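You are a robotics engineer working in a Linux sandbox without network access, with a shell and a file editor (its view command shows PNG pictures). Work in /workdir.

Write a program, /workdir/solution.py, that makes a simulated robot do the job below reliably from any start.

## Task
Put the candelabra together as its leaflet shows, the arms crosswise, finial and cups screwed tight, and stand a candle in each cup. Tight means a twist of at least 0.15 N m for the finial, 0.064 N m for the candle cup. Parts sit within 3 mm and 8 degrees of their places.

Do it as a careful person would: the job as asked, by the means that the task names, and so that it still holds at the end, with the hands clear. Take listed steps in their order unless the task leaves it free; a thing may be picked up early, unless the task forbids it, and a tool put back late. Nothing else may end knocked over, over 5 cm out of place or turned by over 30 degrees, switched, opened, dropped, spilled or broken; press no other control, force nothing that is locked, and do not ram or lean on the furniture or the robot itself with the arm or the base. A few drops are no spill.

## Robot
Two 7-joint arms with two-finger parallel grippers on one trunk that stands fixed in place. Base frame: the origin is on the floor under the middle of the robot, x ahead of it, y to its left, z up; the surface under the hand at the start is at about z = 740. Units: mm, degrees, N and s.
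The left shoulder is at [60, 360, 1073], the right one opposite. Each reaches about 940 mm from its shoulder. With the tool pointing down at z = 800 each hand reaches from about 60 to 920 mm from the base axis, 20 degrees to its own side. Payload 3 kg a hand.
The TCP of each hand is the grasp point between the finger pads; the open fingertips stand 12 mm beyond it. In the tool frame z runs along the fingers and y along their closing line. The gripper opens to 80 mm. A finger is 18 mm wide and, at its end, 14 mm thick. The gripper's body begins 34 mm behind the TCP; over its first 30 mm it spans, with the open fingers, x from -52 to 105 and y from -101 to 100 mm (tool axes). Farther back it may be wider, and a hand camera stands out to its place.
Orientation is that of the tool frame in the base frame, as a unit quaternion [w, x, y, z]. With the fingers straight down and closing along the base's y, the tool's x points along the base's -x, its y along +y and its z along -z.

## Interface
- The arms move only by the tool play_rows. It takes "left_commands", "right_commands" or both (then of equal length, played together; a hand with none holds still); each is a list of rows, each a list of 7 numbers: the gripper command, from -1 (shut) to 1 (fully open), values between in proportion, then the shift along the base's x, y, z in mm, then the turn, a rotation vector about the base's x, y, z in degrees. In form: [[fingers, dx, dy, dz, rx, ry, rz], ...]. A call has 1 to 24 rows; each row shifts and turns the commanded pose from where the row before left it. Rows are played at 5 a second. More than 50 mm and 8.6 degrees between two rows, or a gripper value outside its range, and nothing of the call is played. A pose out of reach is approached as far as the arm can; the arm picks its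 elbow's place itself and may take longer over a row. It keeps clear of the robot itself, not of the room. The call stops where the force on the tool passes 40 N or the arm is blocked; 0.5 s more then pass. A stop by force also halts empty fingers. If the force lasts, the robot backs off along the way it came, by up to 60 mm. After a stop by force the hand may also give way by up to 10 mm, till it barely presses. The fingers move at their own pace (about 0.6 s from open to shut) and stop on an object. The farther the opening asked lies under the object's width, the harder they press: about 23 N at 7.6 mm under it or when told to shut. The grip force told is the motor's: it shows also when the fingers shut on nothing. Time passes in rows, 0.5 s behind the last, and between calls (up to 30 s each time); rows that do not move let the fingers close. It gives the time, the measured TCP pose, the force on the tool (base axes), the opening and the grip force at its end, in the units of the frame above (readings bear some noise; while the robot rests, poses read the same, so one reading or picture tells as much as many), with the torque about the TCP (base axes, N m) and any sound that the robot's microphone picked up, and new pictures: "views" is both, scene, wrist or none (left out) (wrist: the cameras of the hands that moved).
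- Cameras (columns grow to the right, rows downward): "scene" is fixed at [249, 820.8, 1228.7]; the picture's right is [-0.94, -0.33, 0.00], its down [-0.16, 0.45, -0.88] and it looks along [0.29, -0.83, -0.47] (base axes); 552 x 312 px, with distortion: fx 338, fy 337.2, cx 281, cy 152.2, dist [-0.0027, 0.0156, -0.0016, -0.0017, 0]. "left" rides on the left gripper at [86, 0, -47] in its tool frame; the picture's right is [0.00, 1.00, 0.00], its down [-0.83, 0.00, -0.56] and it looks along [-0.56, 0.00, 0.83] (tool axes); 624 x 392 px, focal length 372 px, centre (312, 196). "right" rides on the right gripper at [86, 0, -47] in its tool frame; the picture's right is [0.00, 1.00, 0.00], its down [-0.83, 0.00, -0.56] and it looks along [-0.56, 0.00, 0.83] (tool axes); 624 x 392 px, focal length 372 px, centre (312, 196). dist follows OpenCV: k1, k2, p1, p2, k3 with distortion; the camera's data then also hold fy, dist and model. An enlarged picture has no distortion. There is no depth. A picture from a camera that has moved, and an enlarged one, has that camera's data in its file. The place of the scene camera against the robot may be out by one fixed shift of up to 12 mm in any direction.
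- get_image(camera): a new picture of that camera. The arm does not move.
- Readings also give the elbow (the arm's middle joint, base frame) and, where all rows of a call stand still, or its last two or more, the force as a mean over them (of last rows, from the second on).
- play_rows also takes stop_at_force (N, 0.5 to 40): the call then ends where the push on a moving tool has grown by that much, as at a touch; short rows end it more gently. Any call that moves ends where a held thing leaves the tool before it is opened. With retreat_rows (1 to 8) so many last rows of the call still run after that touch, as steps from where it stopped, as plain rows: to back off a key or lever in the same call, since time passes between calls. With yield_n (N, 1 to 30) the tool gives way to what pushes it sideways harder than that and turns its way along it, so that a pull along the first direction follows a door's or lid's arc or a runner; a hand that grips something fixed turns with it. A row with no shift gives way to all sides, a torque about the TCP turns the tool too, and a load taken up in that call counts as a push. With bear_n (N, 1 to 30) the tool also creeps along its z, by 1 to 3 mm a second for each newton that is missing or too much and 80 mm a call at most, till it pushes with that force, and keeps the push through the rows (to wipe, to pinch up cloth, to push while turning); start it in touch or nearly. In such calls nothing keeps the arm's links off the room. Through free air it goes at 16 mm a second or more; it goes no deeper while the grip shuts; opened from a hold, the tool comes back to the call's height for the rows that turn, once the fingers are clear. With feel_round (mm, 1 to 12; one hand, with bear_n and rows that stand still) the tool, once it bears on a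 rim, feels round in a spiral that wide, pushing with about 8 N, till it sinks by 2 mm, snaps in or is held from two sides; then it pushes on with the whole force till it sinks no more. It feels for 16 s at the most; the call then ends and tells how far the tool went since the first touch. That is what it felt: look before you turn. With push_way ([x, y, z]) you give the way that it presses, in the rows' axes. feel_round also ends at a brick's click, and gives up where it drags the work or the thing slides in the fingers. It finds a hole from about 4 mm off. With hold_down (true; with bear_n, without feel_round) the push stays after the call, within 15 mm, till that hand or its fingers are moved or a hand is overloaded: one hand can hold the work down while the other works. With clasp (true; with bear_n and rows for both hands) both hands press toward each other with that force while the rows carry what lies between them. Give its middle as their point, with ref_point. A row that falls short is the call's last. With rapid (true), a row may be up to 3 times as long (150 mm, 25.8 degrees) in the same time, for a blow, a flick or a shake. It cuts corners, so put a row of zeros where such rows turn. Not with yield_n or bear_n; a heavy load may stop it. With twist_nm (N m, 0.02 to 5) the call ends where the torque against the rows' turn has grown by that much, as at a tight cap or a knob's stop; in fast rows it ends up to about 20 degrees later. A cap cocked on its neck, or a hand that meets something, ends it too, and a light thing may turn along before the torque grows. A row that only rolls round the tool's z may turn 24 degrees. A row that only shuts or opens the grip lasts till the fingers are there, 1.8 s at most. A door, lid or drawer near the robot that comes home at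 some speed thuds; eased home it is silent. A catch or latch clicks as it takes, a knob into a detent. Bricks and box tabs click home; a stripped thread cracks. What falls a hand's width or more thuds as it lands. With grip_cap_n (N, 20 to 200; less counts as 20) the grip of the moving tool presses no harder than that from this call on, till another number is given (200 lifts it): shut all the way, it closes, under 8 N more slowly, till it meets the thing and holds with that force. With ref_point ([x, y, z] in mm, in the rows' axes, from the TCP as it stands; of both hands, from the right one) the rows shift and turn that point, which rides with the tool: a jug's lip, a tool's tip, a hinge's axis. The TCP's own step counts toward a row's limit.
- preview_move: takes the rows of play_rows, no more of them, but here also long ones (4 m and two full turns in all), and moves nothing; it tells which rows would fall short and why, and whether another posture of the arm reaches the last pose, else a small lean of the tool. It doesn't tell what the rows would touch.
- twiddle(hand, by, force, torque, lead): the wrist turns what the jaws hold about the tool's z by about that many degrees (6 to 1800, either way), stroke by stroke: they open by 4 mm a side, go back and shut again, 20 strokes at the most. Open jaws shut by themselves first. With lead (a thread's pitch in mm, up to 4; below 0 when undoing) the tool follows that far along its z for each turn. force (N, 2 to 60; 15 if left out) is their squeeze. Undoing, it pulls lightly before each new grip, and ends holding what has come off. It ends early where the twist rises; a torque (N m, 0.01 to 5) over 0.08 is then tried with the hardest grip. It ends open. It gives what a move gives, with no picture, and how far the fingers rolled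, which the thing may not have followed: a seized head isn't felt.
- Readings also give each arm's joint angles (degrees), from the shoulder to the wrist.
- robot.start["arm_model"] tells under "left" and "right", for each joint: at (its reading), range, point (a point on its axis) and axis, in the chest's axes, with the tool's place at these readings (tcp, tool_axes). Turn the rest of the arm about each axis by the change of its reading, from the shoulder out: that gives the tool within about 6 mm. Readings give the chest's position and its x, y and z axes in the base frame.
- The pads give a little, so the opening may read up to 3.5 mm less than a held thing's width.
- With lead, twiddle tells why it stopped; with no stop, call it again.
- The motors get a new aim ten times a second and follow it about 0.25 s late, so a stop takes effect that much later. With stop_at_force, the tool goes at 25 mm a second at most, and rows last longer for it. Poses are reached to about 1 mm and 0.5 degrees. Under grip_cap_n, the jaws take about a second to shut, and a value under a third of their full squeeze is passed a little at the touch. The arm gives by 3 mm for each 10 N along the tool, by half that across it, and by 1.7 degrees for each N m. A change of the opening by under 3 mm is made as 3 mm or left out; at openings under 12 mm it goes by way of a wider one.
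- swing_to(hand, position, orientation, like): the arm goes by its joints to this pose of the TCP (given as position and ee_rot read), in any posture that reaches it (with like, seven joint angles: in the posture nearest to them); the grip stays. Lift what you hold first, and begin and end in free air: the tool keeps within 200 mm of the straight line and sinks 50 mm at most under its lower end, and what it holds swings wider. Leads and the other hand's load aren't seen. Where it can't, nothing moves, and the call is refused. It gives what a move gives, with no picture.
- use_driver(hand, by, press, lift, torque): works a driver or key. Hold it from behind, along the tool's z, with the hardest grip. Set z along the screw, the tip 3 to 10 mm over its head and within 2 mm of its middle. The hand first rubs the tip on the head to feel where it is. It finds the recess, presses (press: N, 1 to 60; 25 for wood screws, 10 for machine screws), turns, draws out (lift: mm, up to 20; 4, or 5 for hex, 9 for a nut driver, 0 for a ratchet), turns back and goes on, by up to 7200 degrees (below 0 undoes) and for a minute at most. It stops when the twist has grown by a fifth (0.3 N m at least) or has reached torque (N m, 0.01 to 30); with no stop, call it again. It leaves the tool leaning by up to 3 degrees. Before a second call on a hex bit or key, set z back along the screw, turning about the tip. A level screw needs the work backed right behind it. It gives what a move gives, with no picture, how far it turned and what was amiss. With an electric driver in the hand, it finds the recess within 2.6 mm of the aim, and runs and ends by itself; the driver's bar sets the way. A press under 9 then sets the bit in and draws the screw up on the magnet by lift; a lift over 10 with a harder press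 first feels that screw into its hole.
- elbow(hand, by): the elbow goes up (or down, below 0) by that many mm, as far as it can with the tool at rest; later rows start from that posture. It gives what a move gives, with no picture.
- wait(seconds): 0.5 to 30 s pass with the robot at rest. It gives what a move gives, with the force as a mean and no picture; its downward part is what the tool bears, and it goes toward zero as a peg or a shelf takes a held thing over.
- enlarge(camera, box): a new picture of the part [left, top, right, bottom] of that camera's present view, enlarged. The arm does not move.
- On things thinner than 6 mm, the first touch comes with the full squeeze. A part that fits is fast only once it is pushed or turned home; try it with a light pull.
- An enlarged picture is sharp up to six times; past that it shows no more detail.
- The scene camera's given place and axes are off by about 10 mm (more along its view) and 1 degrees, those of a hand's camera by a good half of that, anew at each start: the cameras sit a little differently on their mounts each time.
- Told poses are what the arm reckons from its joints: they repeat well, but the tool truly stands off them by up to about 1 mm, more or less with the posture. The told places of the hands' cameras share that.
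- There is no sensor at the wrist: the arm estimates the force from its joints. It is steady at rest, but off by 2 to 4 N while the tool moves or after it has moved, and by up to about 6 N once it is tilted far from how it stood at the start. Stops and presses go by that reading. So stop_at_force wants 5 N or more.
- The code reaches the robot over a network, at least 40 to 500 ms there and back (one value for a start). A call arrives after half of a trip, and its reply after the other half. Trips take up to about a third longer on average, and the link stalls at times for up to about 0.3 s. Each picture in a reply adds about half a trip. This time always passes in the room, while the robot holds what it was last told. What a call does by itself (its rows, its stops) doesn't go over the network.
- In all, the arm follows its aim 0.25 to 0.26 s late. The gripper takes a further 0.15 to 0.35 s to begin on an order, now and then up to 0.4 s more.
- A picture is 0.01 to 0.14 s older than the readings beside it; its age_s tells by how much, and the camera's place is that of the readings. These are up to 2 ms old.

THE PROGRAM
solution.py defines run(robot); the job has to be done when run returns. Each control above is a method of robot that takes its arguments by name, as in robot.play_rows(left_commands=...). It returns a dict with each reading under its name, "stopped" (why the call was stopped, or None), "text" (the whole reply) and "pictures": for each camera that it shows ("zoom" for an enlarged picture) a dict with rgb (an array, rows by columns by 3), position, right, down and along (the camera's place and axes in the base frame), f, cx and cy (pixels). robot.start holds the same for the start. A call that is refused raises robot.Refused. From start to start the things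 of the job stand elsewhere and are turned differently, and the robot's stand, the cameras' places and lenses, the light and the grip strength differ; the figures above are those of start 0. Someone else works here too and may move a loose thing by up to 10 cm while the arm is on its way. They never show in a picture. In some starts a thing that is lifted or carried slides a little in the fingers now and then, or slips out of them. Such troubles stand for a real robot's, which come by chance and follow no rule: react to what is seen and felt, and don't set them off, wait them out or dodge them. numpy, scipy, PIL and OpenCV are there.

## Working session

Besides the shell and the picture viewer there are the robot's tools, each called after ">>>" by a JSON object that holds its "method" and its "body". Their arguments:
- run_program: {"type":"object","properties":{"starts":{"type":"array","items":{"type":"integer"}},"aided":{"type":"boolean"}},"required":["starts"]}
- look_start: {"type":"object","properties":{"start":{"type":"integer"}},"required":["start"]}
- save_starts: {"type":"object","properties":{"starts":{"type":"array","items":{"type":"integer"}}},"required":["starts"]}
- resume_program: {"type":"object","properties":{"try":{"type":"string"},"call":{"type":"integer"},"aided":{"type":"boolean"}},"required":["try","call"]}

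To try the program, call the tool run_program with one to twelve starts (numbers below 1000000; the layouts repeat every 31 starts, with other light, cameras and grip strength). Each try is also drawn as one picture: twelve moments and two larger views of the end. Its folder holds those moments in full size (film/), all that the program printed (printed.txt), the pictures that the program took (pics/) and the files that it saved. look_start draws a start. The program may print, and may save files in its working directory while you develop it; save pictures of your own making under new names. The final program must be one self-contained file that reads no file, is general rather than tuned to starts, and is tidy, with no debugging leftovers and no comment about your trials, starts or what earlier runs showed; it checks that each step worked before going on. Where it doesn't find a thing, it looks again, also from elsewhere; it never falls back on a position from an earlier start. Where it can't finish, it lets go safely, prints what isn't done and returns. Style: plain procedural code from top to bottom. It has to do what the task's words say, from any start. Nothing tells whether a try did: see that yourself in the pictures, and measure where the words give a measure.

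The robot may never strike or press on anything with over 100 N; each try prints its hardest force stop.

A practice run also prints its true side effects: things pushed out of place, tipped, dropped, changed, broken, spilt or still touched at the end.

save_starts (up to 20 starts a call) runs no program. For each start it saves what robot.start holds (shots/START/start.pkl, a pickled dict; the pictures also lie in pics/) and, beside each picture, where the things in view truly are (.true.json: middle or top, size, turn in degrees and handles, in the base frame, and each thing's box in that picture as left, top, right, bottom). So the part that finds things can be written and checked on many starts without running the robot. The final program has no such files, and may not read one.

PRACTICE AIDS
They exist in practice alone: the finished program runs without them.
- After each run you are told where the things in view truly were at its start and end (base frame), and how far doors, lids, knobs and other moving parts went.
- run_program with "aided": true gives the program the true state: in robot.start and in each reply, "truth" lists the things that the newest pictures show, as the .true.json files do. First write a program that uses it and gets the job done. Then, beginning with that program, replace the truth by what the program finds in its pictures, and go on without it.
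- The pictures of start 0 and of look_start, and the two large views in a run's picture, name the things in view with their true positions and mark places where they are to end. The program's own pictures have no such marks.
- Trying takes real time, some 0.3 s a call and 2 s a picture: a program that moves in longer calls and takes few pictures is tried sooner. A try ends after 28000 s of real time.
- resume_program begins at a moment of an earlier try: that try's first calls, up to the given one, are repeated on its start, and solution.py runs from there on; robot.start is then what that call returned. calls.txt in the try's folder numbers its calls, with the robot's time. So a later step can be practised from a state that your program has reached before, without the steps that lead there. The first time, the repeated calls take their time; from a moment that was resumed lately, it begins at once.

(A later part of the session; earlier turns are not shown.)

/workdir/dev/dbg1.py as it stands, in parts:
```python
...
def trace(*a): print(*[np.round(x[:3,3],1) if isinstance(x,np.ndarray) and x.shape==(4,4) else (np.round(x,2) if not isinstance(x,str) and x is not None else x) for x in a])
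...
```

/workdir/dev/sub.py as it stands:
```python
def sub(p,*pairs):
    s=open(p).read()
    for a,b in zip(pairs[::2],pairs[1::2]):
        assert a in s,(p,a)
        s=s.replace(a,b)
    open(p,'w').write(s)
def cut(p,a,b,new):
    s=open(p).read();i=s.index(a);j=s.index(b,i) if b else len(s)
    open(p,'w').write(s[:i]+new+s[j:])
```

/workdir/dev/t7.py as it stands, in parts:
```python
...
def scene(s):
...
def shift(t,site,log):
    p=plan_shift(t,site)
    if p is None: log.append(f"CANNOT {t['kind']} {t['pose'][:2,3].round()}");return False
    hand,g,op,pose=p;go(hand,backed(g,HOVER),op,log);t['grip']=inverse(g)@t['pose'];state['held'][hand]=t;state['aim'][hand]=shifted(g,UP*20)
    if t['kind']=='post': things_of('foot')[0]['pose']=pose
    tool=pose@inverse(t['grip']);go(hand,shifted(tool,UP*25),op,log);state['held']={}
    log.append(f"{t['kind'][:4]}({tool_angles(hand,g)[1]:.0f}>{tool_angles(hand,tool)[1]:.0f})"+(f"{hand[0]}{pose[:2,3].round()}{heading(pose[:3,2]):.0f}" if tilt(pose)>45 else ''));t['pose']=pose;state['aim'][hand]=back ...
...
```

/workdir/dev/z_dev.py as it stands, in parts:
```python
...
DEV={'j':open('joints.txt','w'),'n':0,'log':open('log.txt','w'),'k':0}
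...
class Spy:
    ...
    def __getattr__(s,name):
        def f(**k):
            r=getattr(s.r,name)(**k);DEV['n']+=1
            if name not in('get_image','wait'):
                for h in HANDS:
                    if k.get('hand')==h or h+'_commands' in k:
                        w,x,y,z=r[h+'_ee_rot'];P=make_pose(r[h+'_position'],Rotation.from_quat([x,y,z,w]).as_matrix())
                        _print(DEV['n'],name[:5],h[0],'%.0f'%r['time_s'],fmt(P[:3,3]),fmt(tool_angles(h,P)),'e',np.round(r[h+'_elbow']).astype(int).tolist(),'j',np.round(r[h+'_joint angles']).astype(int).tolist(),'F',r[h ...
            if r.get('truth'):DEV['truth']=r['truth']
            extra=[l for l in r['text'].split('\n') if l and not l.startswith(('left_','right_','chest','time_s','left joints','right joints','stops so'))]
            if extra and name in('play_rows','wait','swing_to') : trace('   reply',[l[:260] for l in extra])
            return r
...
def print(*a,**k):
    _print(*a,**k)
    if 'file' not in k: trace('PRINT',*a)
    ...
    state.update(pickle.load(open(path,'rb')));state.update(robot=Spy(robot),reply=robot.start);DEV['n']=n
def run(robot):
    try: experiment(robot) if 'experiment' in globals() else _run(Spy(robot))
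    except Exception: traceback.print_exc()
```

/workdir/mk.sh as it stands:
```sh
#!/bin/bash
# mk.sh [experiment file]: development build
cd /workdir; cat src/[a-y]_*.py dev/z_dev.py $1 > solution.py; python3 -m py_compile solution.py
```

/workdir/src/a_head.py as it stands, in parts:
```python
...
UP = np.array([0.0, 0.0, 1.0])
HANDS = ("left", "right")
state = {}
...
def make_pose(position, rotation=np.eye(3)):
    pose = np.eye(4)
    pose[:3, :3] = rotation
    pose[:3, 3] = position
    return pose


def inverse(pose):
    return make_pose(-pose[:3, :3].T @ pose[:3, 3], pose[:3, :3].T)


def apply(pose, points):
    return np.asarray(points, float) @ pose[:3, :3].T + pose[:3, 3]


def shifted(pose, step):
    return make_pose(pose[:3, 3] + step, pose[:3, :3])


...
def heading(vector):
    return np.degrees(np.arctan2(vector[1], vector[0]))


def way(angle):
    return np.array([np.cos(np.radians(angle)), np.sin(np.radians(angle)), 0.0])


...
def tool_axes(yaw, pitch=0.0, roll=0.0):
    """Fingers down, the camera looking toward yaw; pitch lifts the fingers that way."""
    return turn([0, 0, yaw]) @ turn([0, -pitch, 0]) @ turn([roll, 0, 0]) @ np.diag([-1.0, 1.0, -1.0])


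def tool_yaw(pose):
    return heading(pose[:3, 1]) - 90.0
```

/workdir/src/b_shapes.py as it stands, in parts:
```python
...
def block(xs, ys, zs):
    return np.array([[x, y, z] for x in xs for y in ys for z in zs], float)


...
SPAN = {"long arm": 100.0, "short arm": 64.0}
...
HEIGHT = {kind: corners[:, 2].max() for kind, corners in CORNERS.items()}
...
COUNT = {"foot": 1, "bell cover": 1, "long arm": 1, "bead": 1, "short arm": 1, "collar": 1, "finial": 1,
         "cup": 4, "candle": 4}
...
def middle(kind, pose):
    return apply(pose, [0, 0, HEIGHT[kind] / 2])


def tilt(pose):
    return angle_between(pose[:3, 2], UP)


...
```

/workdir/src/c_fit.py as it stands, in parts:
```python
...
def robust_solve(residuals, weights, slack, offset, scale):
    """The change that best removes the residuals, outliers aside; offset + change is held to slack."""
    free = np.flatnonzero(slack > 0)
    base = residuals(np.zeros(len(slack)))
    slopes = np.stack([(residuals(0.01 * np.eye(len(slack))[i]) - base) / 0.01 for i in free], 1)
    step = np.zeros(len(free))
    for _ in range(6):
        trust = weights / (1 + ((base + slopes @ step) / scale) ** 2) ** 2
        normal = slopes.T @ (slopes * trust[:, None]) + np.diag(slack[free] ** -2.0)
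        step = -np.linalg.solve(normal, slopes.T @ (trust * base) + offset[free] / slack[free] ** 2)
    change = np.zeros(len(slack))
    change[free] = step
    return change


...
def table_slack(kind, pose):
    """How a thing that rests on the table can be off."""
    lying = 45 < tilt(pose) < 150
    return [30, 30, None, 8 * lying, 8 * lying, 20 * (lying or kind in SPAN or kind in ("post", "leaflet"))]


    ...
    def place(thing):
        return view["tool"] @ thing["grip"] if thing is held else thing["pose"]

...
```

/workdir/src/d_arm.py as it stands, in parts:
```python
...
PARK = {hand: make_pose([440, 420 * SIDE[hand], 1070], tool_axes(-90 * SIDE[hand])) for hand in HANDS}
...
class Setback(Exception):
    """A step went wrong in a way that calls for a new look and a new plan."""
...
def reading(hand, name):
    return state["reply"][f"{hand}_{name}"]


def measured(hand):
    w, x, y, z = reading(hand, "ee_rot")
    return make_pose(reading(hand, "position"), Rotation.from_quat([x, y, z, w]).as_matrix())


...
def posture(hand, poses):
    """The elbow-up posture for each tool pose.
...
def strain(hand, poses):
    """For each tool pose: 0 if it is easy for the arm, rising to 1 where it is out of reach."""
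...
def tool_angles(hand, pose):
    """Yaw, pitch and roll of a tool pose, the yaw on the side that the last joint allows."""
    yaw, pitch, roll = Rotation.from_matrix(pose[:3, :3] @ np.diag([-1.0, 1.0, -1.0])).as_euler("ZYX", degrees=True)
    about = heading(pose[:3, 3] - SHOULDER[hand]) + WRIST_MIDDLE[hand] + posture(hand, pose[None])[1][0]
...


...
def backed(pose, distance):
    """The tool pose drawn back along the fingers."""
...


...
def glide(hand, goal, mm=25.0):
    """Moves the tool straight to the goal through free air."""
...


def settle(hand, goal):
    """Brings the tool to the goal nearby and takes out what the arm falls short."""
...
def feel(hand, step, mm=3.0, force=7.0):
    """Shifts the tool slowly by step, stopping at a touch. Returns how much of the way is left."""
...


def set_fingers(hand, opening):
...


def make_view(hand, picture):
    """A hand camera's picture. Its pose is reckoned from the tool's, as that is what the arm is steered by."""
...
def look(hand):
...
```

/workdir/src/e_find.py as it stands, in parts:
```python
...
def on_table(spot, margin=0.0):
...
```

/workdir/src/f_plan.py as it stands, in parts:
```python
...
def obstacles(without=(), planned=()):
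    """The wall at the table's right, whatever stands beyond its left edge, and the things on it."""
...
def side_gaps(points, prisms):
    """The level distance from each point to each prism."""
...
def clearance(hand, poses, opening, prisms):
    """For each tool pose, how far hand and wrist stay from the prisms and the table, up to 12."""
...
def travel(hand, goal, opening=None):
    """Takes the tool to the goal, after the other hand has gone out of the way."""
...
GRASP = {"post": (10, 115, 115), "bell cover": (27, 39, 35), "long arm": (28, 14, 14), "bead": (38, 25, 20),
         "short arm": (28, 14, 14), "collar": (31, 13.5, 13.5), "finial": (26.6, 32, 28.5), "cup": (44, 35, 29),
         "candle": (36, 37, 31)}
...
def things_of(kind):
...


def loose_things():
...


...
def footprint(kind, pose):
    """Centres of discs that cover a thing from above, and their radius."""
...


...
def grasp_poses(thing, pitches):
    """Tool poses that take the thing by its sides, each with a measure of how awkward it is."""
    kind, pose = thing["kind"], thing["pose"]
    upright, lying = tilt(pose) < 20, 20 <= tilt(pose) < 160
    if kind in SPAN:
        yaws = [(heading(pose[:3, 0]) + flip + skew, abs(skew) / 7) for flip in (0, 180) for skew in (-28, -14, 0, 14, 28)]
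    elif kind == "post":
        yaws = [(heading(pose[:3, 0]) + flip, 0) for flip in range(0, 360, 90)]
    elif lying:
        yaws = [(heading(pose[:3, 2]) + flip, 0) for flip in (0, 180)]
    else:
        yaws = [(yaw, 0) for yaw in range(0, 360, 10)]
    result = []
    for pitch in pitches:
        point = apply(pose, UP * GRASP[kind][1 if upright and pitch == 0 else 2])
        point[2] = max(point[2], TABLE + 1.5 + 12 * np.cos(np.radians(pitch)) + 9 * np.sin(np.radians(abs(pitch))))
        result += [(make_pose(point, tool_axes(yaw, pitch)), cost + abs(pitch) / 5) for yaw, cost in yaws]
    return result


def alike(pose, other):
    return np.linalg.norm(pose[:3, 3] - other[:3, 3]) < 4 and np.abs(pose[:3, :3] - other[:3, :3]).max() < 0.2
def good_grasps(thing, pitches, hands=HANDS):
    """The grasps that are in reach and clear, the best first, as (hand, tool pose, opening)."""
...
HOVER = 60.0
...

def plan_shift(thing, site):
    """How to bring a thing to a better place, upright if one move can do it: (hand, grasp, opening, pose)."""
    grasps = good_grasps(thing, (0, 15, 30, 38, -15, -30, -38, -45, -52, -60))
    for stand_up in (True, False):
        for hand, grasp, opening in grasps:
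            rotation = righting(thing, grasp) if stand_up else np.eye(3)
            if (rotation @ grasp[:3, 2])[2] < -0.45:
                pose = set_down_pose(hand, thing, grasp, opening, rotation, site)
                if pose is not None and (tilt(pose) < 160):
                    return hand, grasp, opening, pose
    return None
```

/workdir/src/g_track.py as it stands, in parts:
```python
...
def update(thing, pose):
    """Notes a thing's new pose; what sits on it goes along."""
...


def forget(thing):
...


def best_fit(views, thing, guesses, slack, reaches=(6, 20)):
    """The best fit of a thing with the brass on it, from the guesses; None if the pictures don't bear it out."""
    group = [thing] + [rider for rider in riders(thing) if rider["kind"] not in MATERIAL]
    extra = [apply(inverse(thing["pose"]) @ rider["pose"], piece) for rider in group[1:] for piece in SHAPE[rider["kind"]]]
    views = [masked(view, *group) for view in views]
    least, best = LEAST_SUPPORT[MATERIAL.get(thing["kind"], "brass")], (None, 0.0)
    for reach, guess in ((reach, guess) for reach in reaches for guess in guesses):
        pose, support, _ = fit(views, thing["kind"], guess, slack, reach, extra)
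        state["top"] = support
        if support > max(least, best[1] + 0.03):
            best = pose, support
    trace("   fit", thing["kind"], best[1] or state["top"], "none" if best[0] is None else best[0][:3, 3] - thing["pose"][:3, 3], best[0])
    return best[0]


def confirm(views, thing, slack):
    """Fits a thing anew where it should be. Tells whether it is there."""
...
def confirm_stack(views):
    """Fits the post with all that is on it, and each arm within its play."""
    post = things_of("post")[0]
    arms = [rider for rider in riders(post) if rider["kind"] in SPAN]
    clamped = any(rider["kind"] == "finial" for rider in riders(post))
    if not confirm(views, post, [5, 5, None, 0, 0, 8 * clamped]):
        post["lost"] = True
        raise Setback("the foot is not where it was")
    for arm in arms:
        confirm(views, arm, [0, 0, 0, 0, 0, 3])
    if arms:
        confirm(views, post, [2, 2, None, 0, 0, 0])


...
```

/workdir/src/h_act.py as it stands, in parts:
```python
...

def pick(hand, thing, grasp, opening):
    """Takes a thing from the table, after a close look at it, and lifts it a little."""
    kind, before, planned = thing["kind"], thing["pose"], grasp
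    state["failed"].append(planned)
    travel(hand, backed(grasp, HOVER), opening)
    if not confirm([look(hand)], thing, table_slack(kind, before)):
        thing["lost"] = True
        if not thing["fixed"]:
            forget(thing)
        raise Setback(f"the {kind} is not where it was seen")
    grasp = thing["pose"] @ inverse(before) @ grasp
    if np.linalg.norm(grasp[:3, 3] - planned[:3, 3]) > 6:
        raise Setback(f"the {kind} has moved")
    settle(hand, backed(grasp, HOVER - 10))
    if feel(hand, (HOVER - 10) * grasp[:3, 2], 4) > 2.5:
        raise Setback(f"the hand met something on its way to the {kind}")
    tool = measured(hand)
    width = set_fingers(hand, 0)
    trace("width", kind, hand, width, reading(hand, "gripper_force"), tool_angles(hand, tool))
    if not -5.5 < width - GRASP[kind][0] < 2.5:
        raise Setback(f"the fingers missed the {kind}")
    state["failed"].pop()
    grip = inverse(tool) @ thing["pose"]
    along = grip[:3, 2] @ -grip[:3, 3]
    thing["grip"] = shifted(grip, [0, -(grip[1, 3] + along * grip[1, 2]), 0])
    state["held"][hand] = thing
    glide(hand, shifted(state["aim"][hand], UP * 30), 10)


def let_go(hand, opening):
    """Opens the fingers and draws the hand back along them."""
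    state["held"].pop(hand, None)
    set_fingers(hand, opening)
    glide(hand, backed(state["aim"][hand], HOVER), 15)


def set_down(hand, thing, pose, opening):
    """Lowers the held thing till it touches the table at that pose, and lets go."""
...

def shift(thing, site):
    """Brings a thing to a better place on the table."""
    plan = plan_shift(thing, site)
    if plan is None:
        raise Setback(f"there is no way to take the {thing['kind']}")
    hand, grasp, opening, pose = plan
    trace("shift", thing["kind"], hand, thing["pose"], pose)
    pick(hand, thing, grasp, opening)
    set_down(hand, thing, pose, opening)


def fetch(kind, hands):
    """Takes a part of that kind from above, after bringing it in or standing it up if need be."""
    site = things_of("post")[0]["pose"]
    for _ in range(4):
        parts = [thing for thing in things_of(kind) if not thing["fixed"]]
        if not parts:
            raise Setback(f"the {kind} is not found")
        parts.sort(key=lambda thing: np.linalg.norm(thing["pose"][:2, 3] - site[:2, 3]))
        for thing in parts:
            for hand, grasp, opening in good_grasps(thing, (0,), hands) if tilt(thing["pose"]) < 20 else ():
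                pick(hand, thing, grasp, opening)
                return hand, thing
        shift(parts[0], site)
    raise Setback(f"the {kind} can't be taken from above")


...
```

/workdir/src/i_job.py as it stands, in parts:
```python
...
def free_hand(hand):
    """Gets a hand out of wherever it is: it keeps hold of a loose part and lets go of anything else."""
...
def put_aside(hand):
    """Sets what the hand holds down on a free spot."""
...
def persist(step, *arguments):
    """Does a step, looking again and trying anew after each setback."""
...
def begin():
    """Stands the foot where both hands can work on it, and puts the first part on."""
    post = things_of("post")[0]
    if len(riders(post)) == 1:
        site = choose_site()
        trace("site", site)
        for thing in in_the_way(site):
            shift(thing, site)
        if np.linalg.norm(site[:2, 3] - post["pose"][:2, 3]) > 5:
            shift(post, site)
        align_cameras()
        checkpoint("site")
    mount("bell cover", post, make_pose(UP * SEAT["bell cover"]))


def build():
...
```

```bash
cd /workdir/dev; cat > t8.py <<'EOF'
from t7 import *
for s,kind,at in((26,'candle',(956,-322)),(12,'short arm',None),(9,'cup',None)):
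    scene(s);print(s,state['table'],[(t['kind'][:5],t['pose'][:2,3].round().tolist(),round(heading(t['pose'][:3,0]))) for t in state['things']])
    if s==9: continue
    t=min(things_of(kind),key=lambda t:0 if at is None else np.linalg.norm(t['pose'][:2,3]-at))
    P=obstacles()
    for pitch in(0,15,30,38,45,52,60,-15,-30,-38,-45,-52,-60):
        poses=np.array([p for p,c in grasp_poses(t,(pitch,))])
        for h in HANDS:
            e=np.maximum(strain(h,poses),strain(h,np.array([backed(p,HOVER) for p in poses])))
            ok=e<1.3
            if not ok.any(): continue
            c=np.array([clearance(h,[p,backed(p,25),backed(p,60)],GRASP[kind][0]+12,P).min() for p in poses[ok]])
            print(pitch,h,[(int(tool_yaw(p)),round(float(a),1),int(b)) for p,a,b in zip(poses[ok],e[ok],c) if b>-12])
EOF
python3 t8.py
```

```text
26 {'right': -600, 'left': 540, 'front': 300} [('leafl', [908.0, -29.0], 0), ('foot', [725.0, -40.0], -90), ('post', [725.0, -40.0], -90), ('bell ', [607.0, 321.0], -30), ('long ', [743.0, 220.0], 178), ('bead', [431.0, 103.0], -135), ('short', [730.0, 143.0], 173), ('colla', [560.0, 172.0], 50), ('candl', [802.0, -271.0], -131), ('candl', [567.0, -282.0], 59), ('candl', [956.0, -322.0], 158), ('candl', [595.0, -47.0], -112), ('finia', [777.0, 335.0], 53), ('cup', [730.0, -315.0], 49), ('cup', [775.0, -166.0], -168), ('cup', [551.0, -116.0], 99), ('cup', [840.0, 27.0], 160)]
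38 right [(0, 1.3, -10), (10, 1.3, 0)]
45 right [(0, 1.2, -7), (10, 1.2, 1), (20, 1.2, 1), (-10, 1.2, -10)]
52 right []
60 right []
-38 right [(-180, 1.3, -10), (-170, 1.3, 0)]
-45 right [(-190, 1.2, -10), (-180, 1.2, -7)]
-52 right [(-180, 1.2, -10), (-170, 1.2, -4)]
-60 right []
12 {'right': -650, 'left': 490, 'front': 300} [('leafl', [807.0, -82.0], -2), ('foot', [635.0, -69.0], -77), ('post', [635.0, -69.0], -77), ('bell ', [716.0, 142.0], 63), ('long ', [443.0, 328.0], 179), ('bead', [535.0, 95.0], 134), ('short', [758.0, -49.0], 85), ('colla', [738.0, 258.0], 26), ('candl', [699.0, -211.0], 177), ('candl', [445.0, -579.0], 39), ('candl', [408.0, -303.0], -136), ('candl', [815.0, -383.0], -107), ('finia', [453.0, 162.0], -3), ('cup', [530.0, -243.0], 111), ('cup', [723.0, -561.0], 4), ('cup', [488.0, -77.0], 16), ('cup', [677.0, -380.0], -78)]
0 right [(57, 0.5, -10), (-123, 1.3, -10)]
15 left [(-67, 0.6, -10)]
15 right [(57, 0.0, -10), (71, 0.0, -10), (-67, 0.5, -10)]
30 left [(-67, 0.2, -10)]
30 right [(57, 0.0, -10), (71, 0.0, -10), (-67, 0.8, -10)]
38 left [(-67, 0.2, -10)]
38 right [(71, 0.0, -10), (-67, 1.0, -10)]
45 left []
45 right []
52 left []
52 right []
60 left []
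60 right []
-15 left []
-15 right [(-247, 0.5, -10), (-109, 1.1, -10)]
-30 left [(-247, 0.8, -10)]
-30 right [(-247, 0.7, -10), (-123, 0.6, -10), (-109, 0.0, -10)]
-38 left [(-247, 0.2, -10)]
-38 right [(-247, 0.9, -10), (-109, 0.0, -10)]
-45 left []
-45 right [(-247, 1.1, -10), (-109, 1.0, -10)]
-52 left []
-52 right [(-247, 1.2, -10)]
-60 left []
-60 right []
9 {'right': -600, 'left': 540, 'front': np.float64(264.0)} [('leafl', [843.0, -61.0], 3), ('foot', [576.0, -145.0], -18), ('post', [576.0, -145.0], -18), ('bell ', [631.0, 309.0], 102), ('long ', [390.0, 228.0], -97), ('bead', [824.0, 239.0], 70), ('short', [688.0, 54.0], 86), ('colla', [783.0, 112.0], 117), ('candl', [787.0, -215.0], 58), ('candl', [623.0, -264.0], -80), ('candl', [590.0, -335.0], 31), ('candl', [758.0, -42.0], 130), ('finia', [679.0, 184.0], 151), ('cup', [378.0, -233.0], -178), ('cup', [841.0, -427.0], 103), ('cup', [539.0, 14.0], -21), ('cup', [746.0, -537.0], 15)]
```

```bash
cd /workdir/dev; cat > t8.py <<'EOF'
from t7 import *
scene(26)
t=min(things_of('candle'),key=lambda t:np.linalg.norm(t['pose'][:2,3]-(956,-322)))
state['things']=[state['things'][0],t]
P=obstacles()
for pitch in(38,45,52,60,-38,-45,-52,-60):
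    poses=np.array([p for p,c in grasp_poses(t,(pitch,))])
    h='right'
    e=strain(h,poses);r=posture(h,poses)
    ok=e<1.4
    c=np.array([clearance(h,[p,backed(p,25),backed(p,60)],48,P).min() for p in poses[ok]])
    print(pitch,h,[(int(tool_yaw(p)),round(float(a),1),int(rr),round(float(d),2),int(b)) for p,a,b,rr,d in zip(poses[ok],e[ok],c,r[0][ok],r[3][ok]) if b>-30])
print(plan_shift(t,make_pose([600,0,740])))
EOF
python3 t8.py
```

```text
38 right [(0, 1.3, 726, 0.41, -10), (10, 1.3, 726, 0.42, 0), (20, 1.3, 729, 0.44, 6), (-19, 1.4, 731, 0.46, -24), (-10, 1.3, 727, 0.43, -13)]
45 right [(0, 1.2, 721, 0.27, -7), (10, 1.2, 722, 0.27, 1), (20, 1.2, 723, 0.3, 1), (30, 1.3, 728, 0.35, 1), (-30, 1.4, 731, 0.37, -27), (-19, 1.3, 725, 0.32, -22), (-10, 1.2, 722, 0.28, -10)]
52 right [(0, 1.2, 721, 0.11, -12), (10, 1.2, 721, 0.12, -12), (20, 1.2, 721, 0.16, -12), (30, 1.3, 724, 0.22, -12), (40, 1.4, 731, 0.28, -12), (-30, 1.3, 727, 0.24, -27), (-19, 1.2, 722, 0.19, -21), (-10, 1.2, 721, 0.14, -12)]
60 right [(10, 1.3, 726, -0.06, -27), (20, 1.4, 722, 0.01, -27), (30, 1.3, 723, 0.07, -27), (40, 1.4, 729, 0.13, -27), (-30, 1.3, 725, 0.1, -27), (-10, 1.3, 729, 0.03, -27)]
-38 right [(-200, 1.4, 731, 0.46, -24), (-190, 1.3, 727, 0.43, -13), (-180, 1.3, 726, 0.41, -10), (-170, 1.3, 726, 0.42, 0), (-160, 1.3, 729, 0.44, 6)]
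-45 right [(-210, 1.4, 731, 0.37, -27), (-200, 1.3, 725, 0.32, -22), (-190, 1.2, 722, 0.28, -10), (-180, 1.2, 721, 0.27, -7), (-170, 1.2, 722, 0.27, 4), (-150, 1.3, 728, 0.35, 6)]
-52 right [(-210, 1.3, 727, 0.24, -27), (-200, 1.2, 722, 0.19, -21), (-190, 1.2, 721, 0.14, -10), (-180, 1.2, 721, 0.11, -6), (-170, 1.2, 721, 0.12, 6), (-150, 1.3, 724, 0.22, 6), (-140, 1.4, 731, 0.28, 6)]
-60 right [(-210, 1.3, 725, 0.1, -27), (-190, 1.3, 729, 0.03, -10), (-170, 1.3, 726, -0.06, 5), (-160, 1.4, 722, 0.01, 6), (-150, 1.3, 723, 0.07, 6), (-140, 1.4, 729, 0.13, -7)]
None
```

```bash
cd /workdir/dev; python3 - <<'EOF'
from sub import *
sub('../src/f_plan.py','''        result += [(make_pose(point, tool_axes(yaw, pitch)), cost + abs(pitch) / 5) for yaw, cost in yaws]
''','''        result += [(make_pose(point, tool_axes(yaw, pitch)), cost + abs(pitch) / 5) for yaw, cost in yaws]
        if upright and kind in ("cup", "candle") and abs(pitch) == 45:
            point = apply(pose, UP * GRASP[kind][1])
            result += [(make_pose(point - 9.5 * np.sign(pitch) * way(yaw), tool_axes(yaw, pitch)), 25) for yaw, _ in yaws]
''','(0, 15, 30, 38, -15, -30, -38, -45, -52, -60)','(0, 15, 30, 38, 45, -15, -30, -38, -45, -52, -60)')
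open('../src/f_plan.py','a').write('''

def plan_drag(thing):
    """How to slide an arm by a stud, or a lying thing by its ends, to where it can be taken: (hand, grasp, width, step)."""
    kind, pose = thing["kind"], thing["pose"]
    if kind in SPAN:
        width, points, yaws = 6.0, apply(pose, block((-SPAN[kind], SPAN[kind]), (0,), (28.5,))), range(0, 360, 15)
    elif 45 < tilt(pose) < 135:
        width, points, yaws = HEIGHT[kind], [middle(kind, pose)], heading(pose[:3, 2]) + np.array([90, 270])
    else:
        return None
    prisms = obstacles([thing])
    low = obstacles([thing] + [part for part in state["things"] if part.get("on") and part["kind"] != "foot"])
    grasps = [make_pose(point, tool_axes(yaw)) for point in points for yaw in yaws]
    centres, radius = footprint(kind, pose)
    for step in (length * way(angle) for length in (35, 60, 100) for angle in range(0, 360, 30)):
        swept = centres + step * np.linspace(0.5, 1, 4)[:, None, None]
        thing["pose"] = shifted(pose, step)
        helps = side_gaps(swept, low).min() > radius and on_table(swept[-1].mean(0), 40) and good_grasps(thing, (0, 30, -30))
        thing["pose"] = pose
        choices = []
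        for hand, grasp in ((hand, grasp) for hand in HANDS for grasp in grasps) if helps else ():
            poses = np.array([backed(shifted(grasp, step * share), back) for share in (0, 0.5, 1) for back in (0, HOVER)])
            effort = strain(hand, poses).max()
            clear = clearance(hand, poses, width + 12, prisms).min() if effort < 1 else 0
            if clear > 5:
                choices.append((4 * effort - clear, hand, grasp))
        if choices:
            return *min(choices, key=lambda choice: choice[0])[1:], width, step
    return None
''')
cut('../src/h_act.py','def pick(','def let_go','''def take(hand, thing, grasp, opening, width):
    """Shuts the fingers on a thing on the table, after a close look at it. Returns the tool's pose."""
    kind, before, planned = thing["kind"], thing["pose"], grasp
    state["failed"].append(planned)
    travel(hand, backed(grasp, HOVER), opening)
    if not confirm([look(hand)], thing, table_slack(kind, before)):
        lose(thing)
        raise Setback(f"the {kind} is not where it was seen")
    grasp = thing["pose"] @ inverse(before) @ grasp
    if np.linalg.norm(grasp[:3, 3] - planned[:3, 3]) > 6:
        raise Setback(f"the {kind} has moved")
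    settle(hand, backed(grasp, HOVER - 10))
    if feel(hand, (HOVER - 10) * grasp[:3, 2], 4) > 2.5:
        raise Setback(f"the hand met something on its way to the {kind}")
    tool = measured(hand)
    felt = set_fingers(hand, 0)
    trace("width", kind, hand, felt, reading(hand, "gripper_force"), tool_angles(hand, tool))
    if not -5.5 < felt - width < 2.5:
        raise Setback(f"the fingers missed the {kind}")
    state["failed"].pop()
    return tool


def pick(hand, thing, grasp, opening):
    """Takes a thing from the table and lifts it a little."""
    grip = inverse(take(hand, thing, grasp, opening, GRASP[thing["kind"]][0])) @ thing["pose"]
    along = grip[:3, 2] @ -grip[:3, 3]
    thing["grip"] = shifted(grip, [0, -(grip[1, 3] + along * grip[1, 2]), 0])
    state["held"][hand] = thing
    glide(hand, shifted(state["aim"][hand], UP * 30), 10)


''')
cut('../src/h_act.py','def shift(','def fetch','''def make_room(thing, site):
    """Slides a thing that the hand can't get at into the open, or else takes a neighbour away."""
    plan = plan_drag(thing)
    if plan is not None:
        hand, grasp, width, step = plan
        trace("drag", thing["kind"], hand, grasp, step)
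        take(hand, thing, grasp, width + 12, width)
        update(thing, shifted(thing["pose"], step * (1 - feel(hand, step, 4, 10) / np.linalg.norm(step))))
        let_go(hand, width + 12)
        if not confirm([look(hand)], thing, table_slack(thing["kind"], thing["pose"])):
            lose(thing)
            raise Setback(f"the {thing['kind']} has swung round")
        return
    distances = [(np.linalg.norm(other["pose"][:2, 3] - thing["pose"][:2, 3]), other) for other in loose_things()]
    for distance, other in sorted(distances, key=lambda entry: entry[0]):
        if other is not thing and distance < 220 and shift(other, site):
            return
    raise Setback(f"there is no way to take the {thing['kind']}")


def shift(thing, site):
    """Brings a thing to a better place on the table. Tells whether the hand could get at it."""
    plan = plan_shift(thing, site)
    if plan is not None:
        hand, grasp, opening, pose = plan
        trace("shift", thing["kind"], hand, thing["pose"], pose)
        pick(hand, thing, grasp, opening)
        set_down(hand, thing, pose, opening)
    return plan is not None


def move_away(thing, site):
    for _ in range(4):
        if shift(thing, site):
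            return
        make_room(thing, site)
    raise Setback(f"there is no way to take the {thing['kind']}")


''')
sub('../src/h_act.py','''    for _ in range(4):
        parts =''','''    for _ in range(6):
        parts =''','''        shift(parts[0], site)
''','''        if not any(shift(thing, site) for thing in parts):
            make_room(parts[0], site)
''')
sub('../src/g_track.py','''def best_fit(''','''def lose(thing):
    """Notes that a thing has to be looked for."""
    if thing["kind"] == "post":
        thing["lost"] = True
    elif not thing["fixed"]:
        forget(thing)


def best_fit(''','''        post["lost"] = True
        raise''','''        lose(post)
        raise''','''            post["lost"] = True
            raise''','''            lose(post)
            raise''')
sub('../src/i_job.py','''        thing["lost"] = True
        if not thing["fixed"]:
            forget(thing)
''','''        lose(thing)
''','            shift(thing, site)','            move_away(thing, site)','            shift(post, site)','            move_away(post, site)')
sub('t7.py','''    if p is None: log.append(f"CANNOT''','''    if p is None and (d:=plan_drag(t)):
        log.append(f"drag {t['kind']} {d[0]} {tool_angles(d[0],d[1])[0]:.0f} {d[3].round()}");t['pose']=shifted(t['pose'],d[3]);p=plan_shift(t,site)
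    if p is None: log.append(f"CANNOT''')
EOF
grep -n '"lost"' ../src/*.py; python3 t7.py 12 26 9
```

```text
../src/g_track.py:25:        thing["lost"] = True
../src/g_track.py:100:    if post.get("lost"):
../src/g_track.py:112:    post["lost"] = pose is None and post.get("lost", False)
../src/g_track.py:157:    if things_of("post")[0].get("lost"):
../src/g_track.py:181:        if missing() or things_of("post")[0].get("lost"):
12 [550. -60.] 0 cup(-0>-0) post(-0>-0) | drag short arm right 0 [-30.  17.   0.] shor(-0>-0) fini(30>-60) w310 w110 w125 w125 w125 11
26 [610.  30.] 0 cand(-0>-0) post(-0>-0) | fini(-0>-0)l[705. 340.]53 fini(30>-60) w310 w115 cup(30>30) w125 w125 w125 cand(-45>-45) 14
9 [ 550. -120.] 0 cup(-0>-0) post(-0>-0) | fini(30>-60) w310 w120 cup(-15>-15) w125 w124 tight cup 4 w125 7
```

```bash
cd /workdir/dev; python3 - <<'EOF'
from sub import *
cut('../src/i_job.py','def run(robot)',None,'''def undone():
    """The parts that are not known to be in place."""
    counts = {kind: count - sum(thing.get("done", False) for thing in things_of(kind)) for kind, count in COUNT.items()}
    return ", ".join(f"{count} x {kind}" for kind, count in counts.items() if count and kind != "foot")


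def retire(hand):
    """Sets down what the hand still holds, and takes it clear of the table."""
    try:
        if not np.allclose(state["aim"][hand], PARK[hand], atol=5):
            free_hand(hand)
        if hand in state["held"]:
            put_aside(hand)
        travel(hand, PARK[hand], 80)
    except Setback as setback:
        print(f"the {hand} hand has stopped: {setback}")


def run(robot):
    state.clear()
    state.update(robot=robot, reply=robot.start, model=robot.start["arm_model"], things=[], held={}, gain={}, doubt=9.0,
                 mount={}, failed=[], opening={hand: 80 for hand in HANDS})
    state["aim"] = {hand: measured(hand) for hand in HANDS}
    for hand in HANDS:
        make_view(hand, robot.start["pictures"][hand])
    try:
        persist(survey)
        build()
        print("the candelabra is complete")
    except Setback as setback:
        print(f"not finished, as {setback}; not in place: {undone()}")
    for hand in HANDS if things_of("post") else ():
        retire(hand)
''')
sub('z_dev.py',"            r=getattr(s.r,name)(**k);DEV['n']+=1\n","            if state['reply']['time_s']>DEV.get('cap',2500): raise RuntimeError('dev time cap')\n            r=getattr(s.r,name)(**k);DEV['n']+=1\n")
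EOF
cd ..; ./mk.sh
```

```text
(no output)
```

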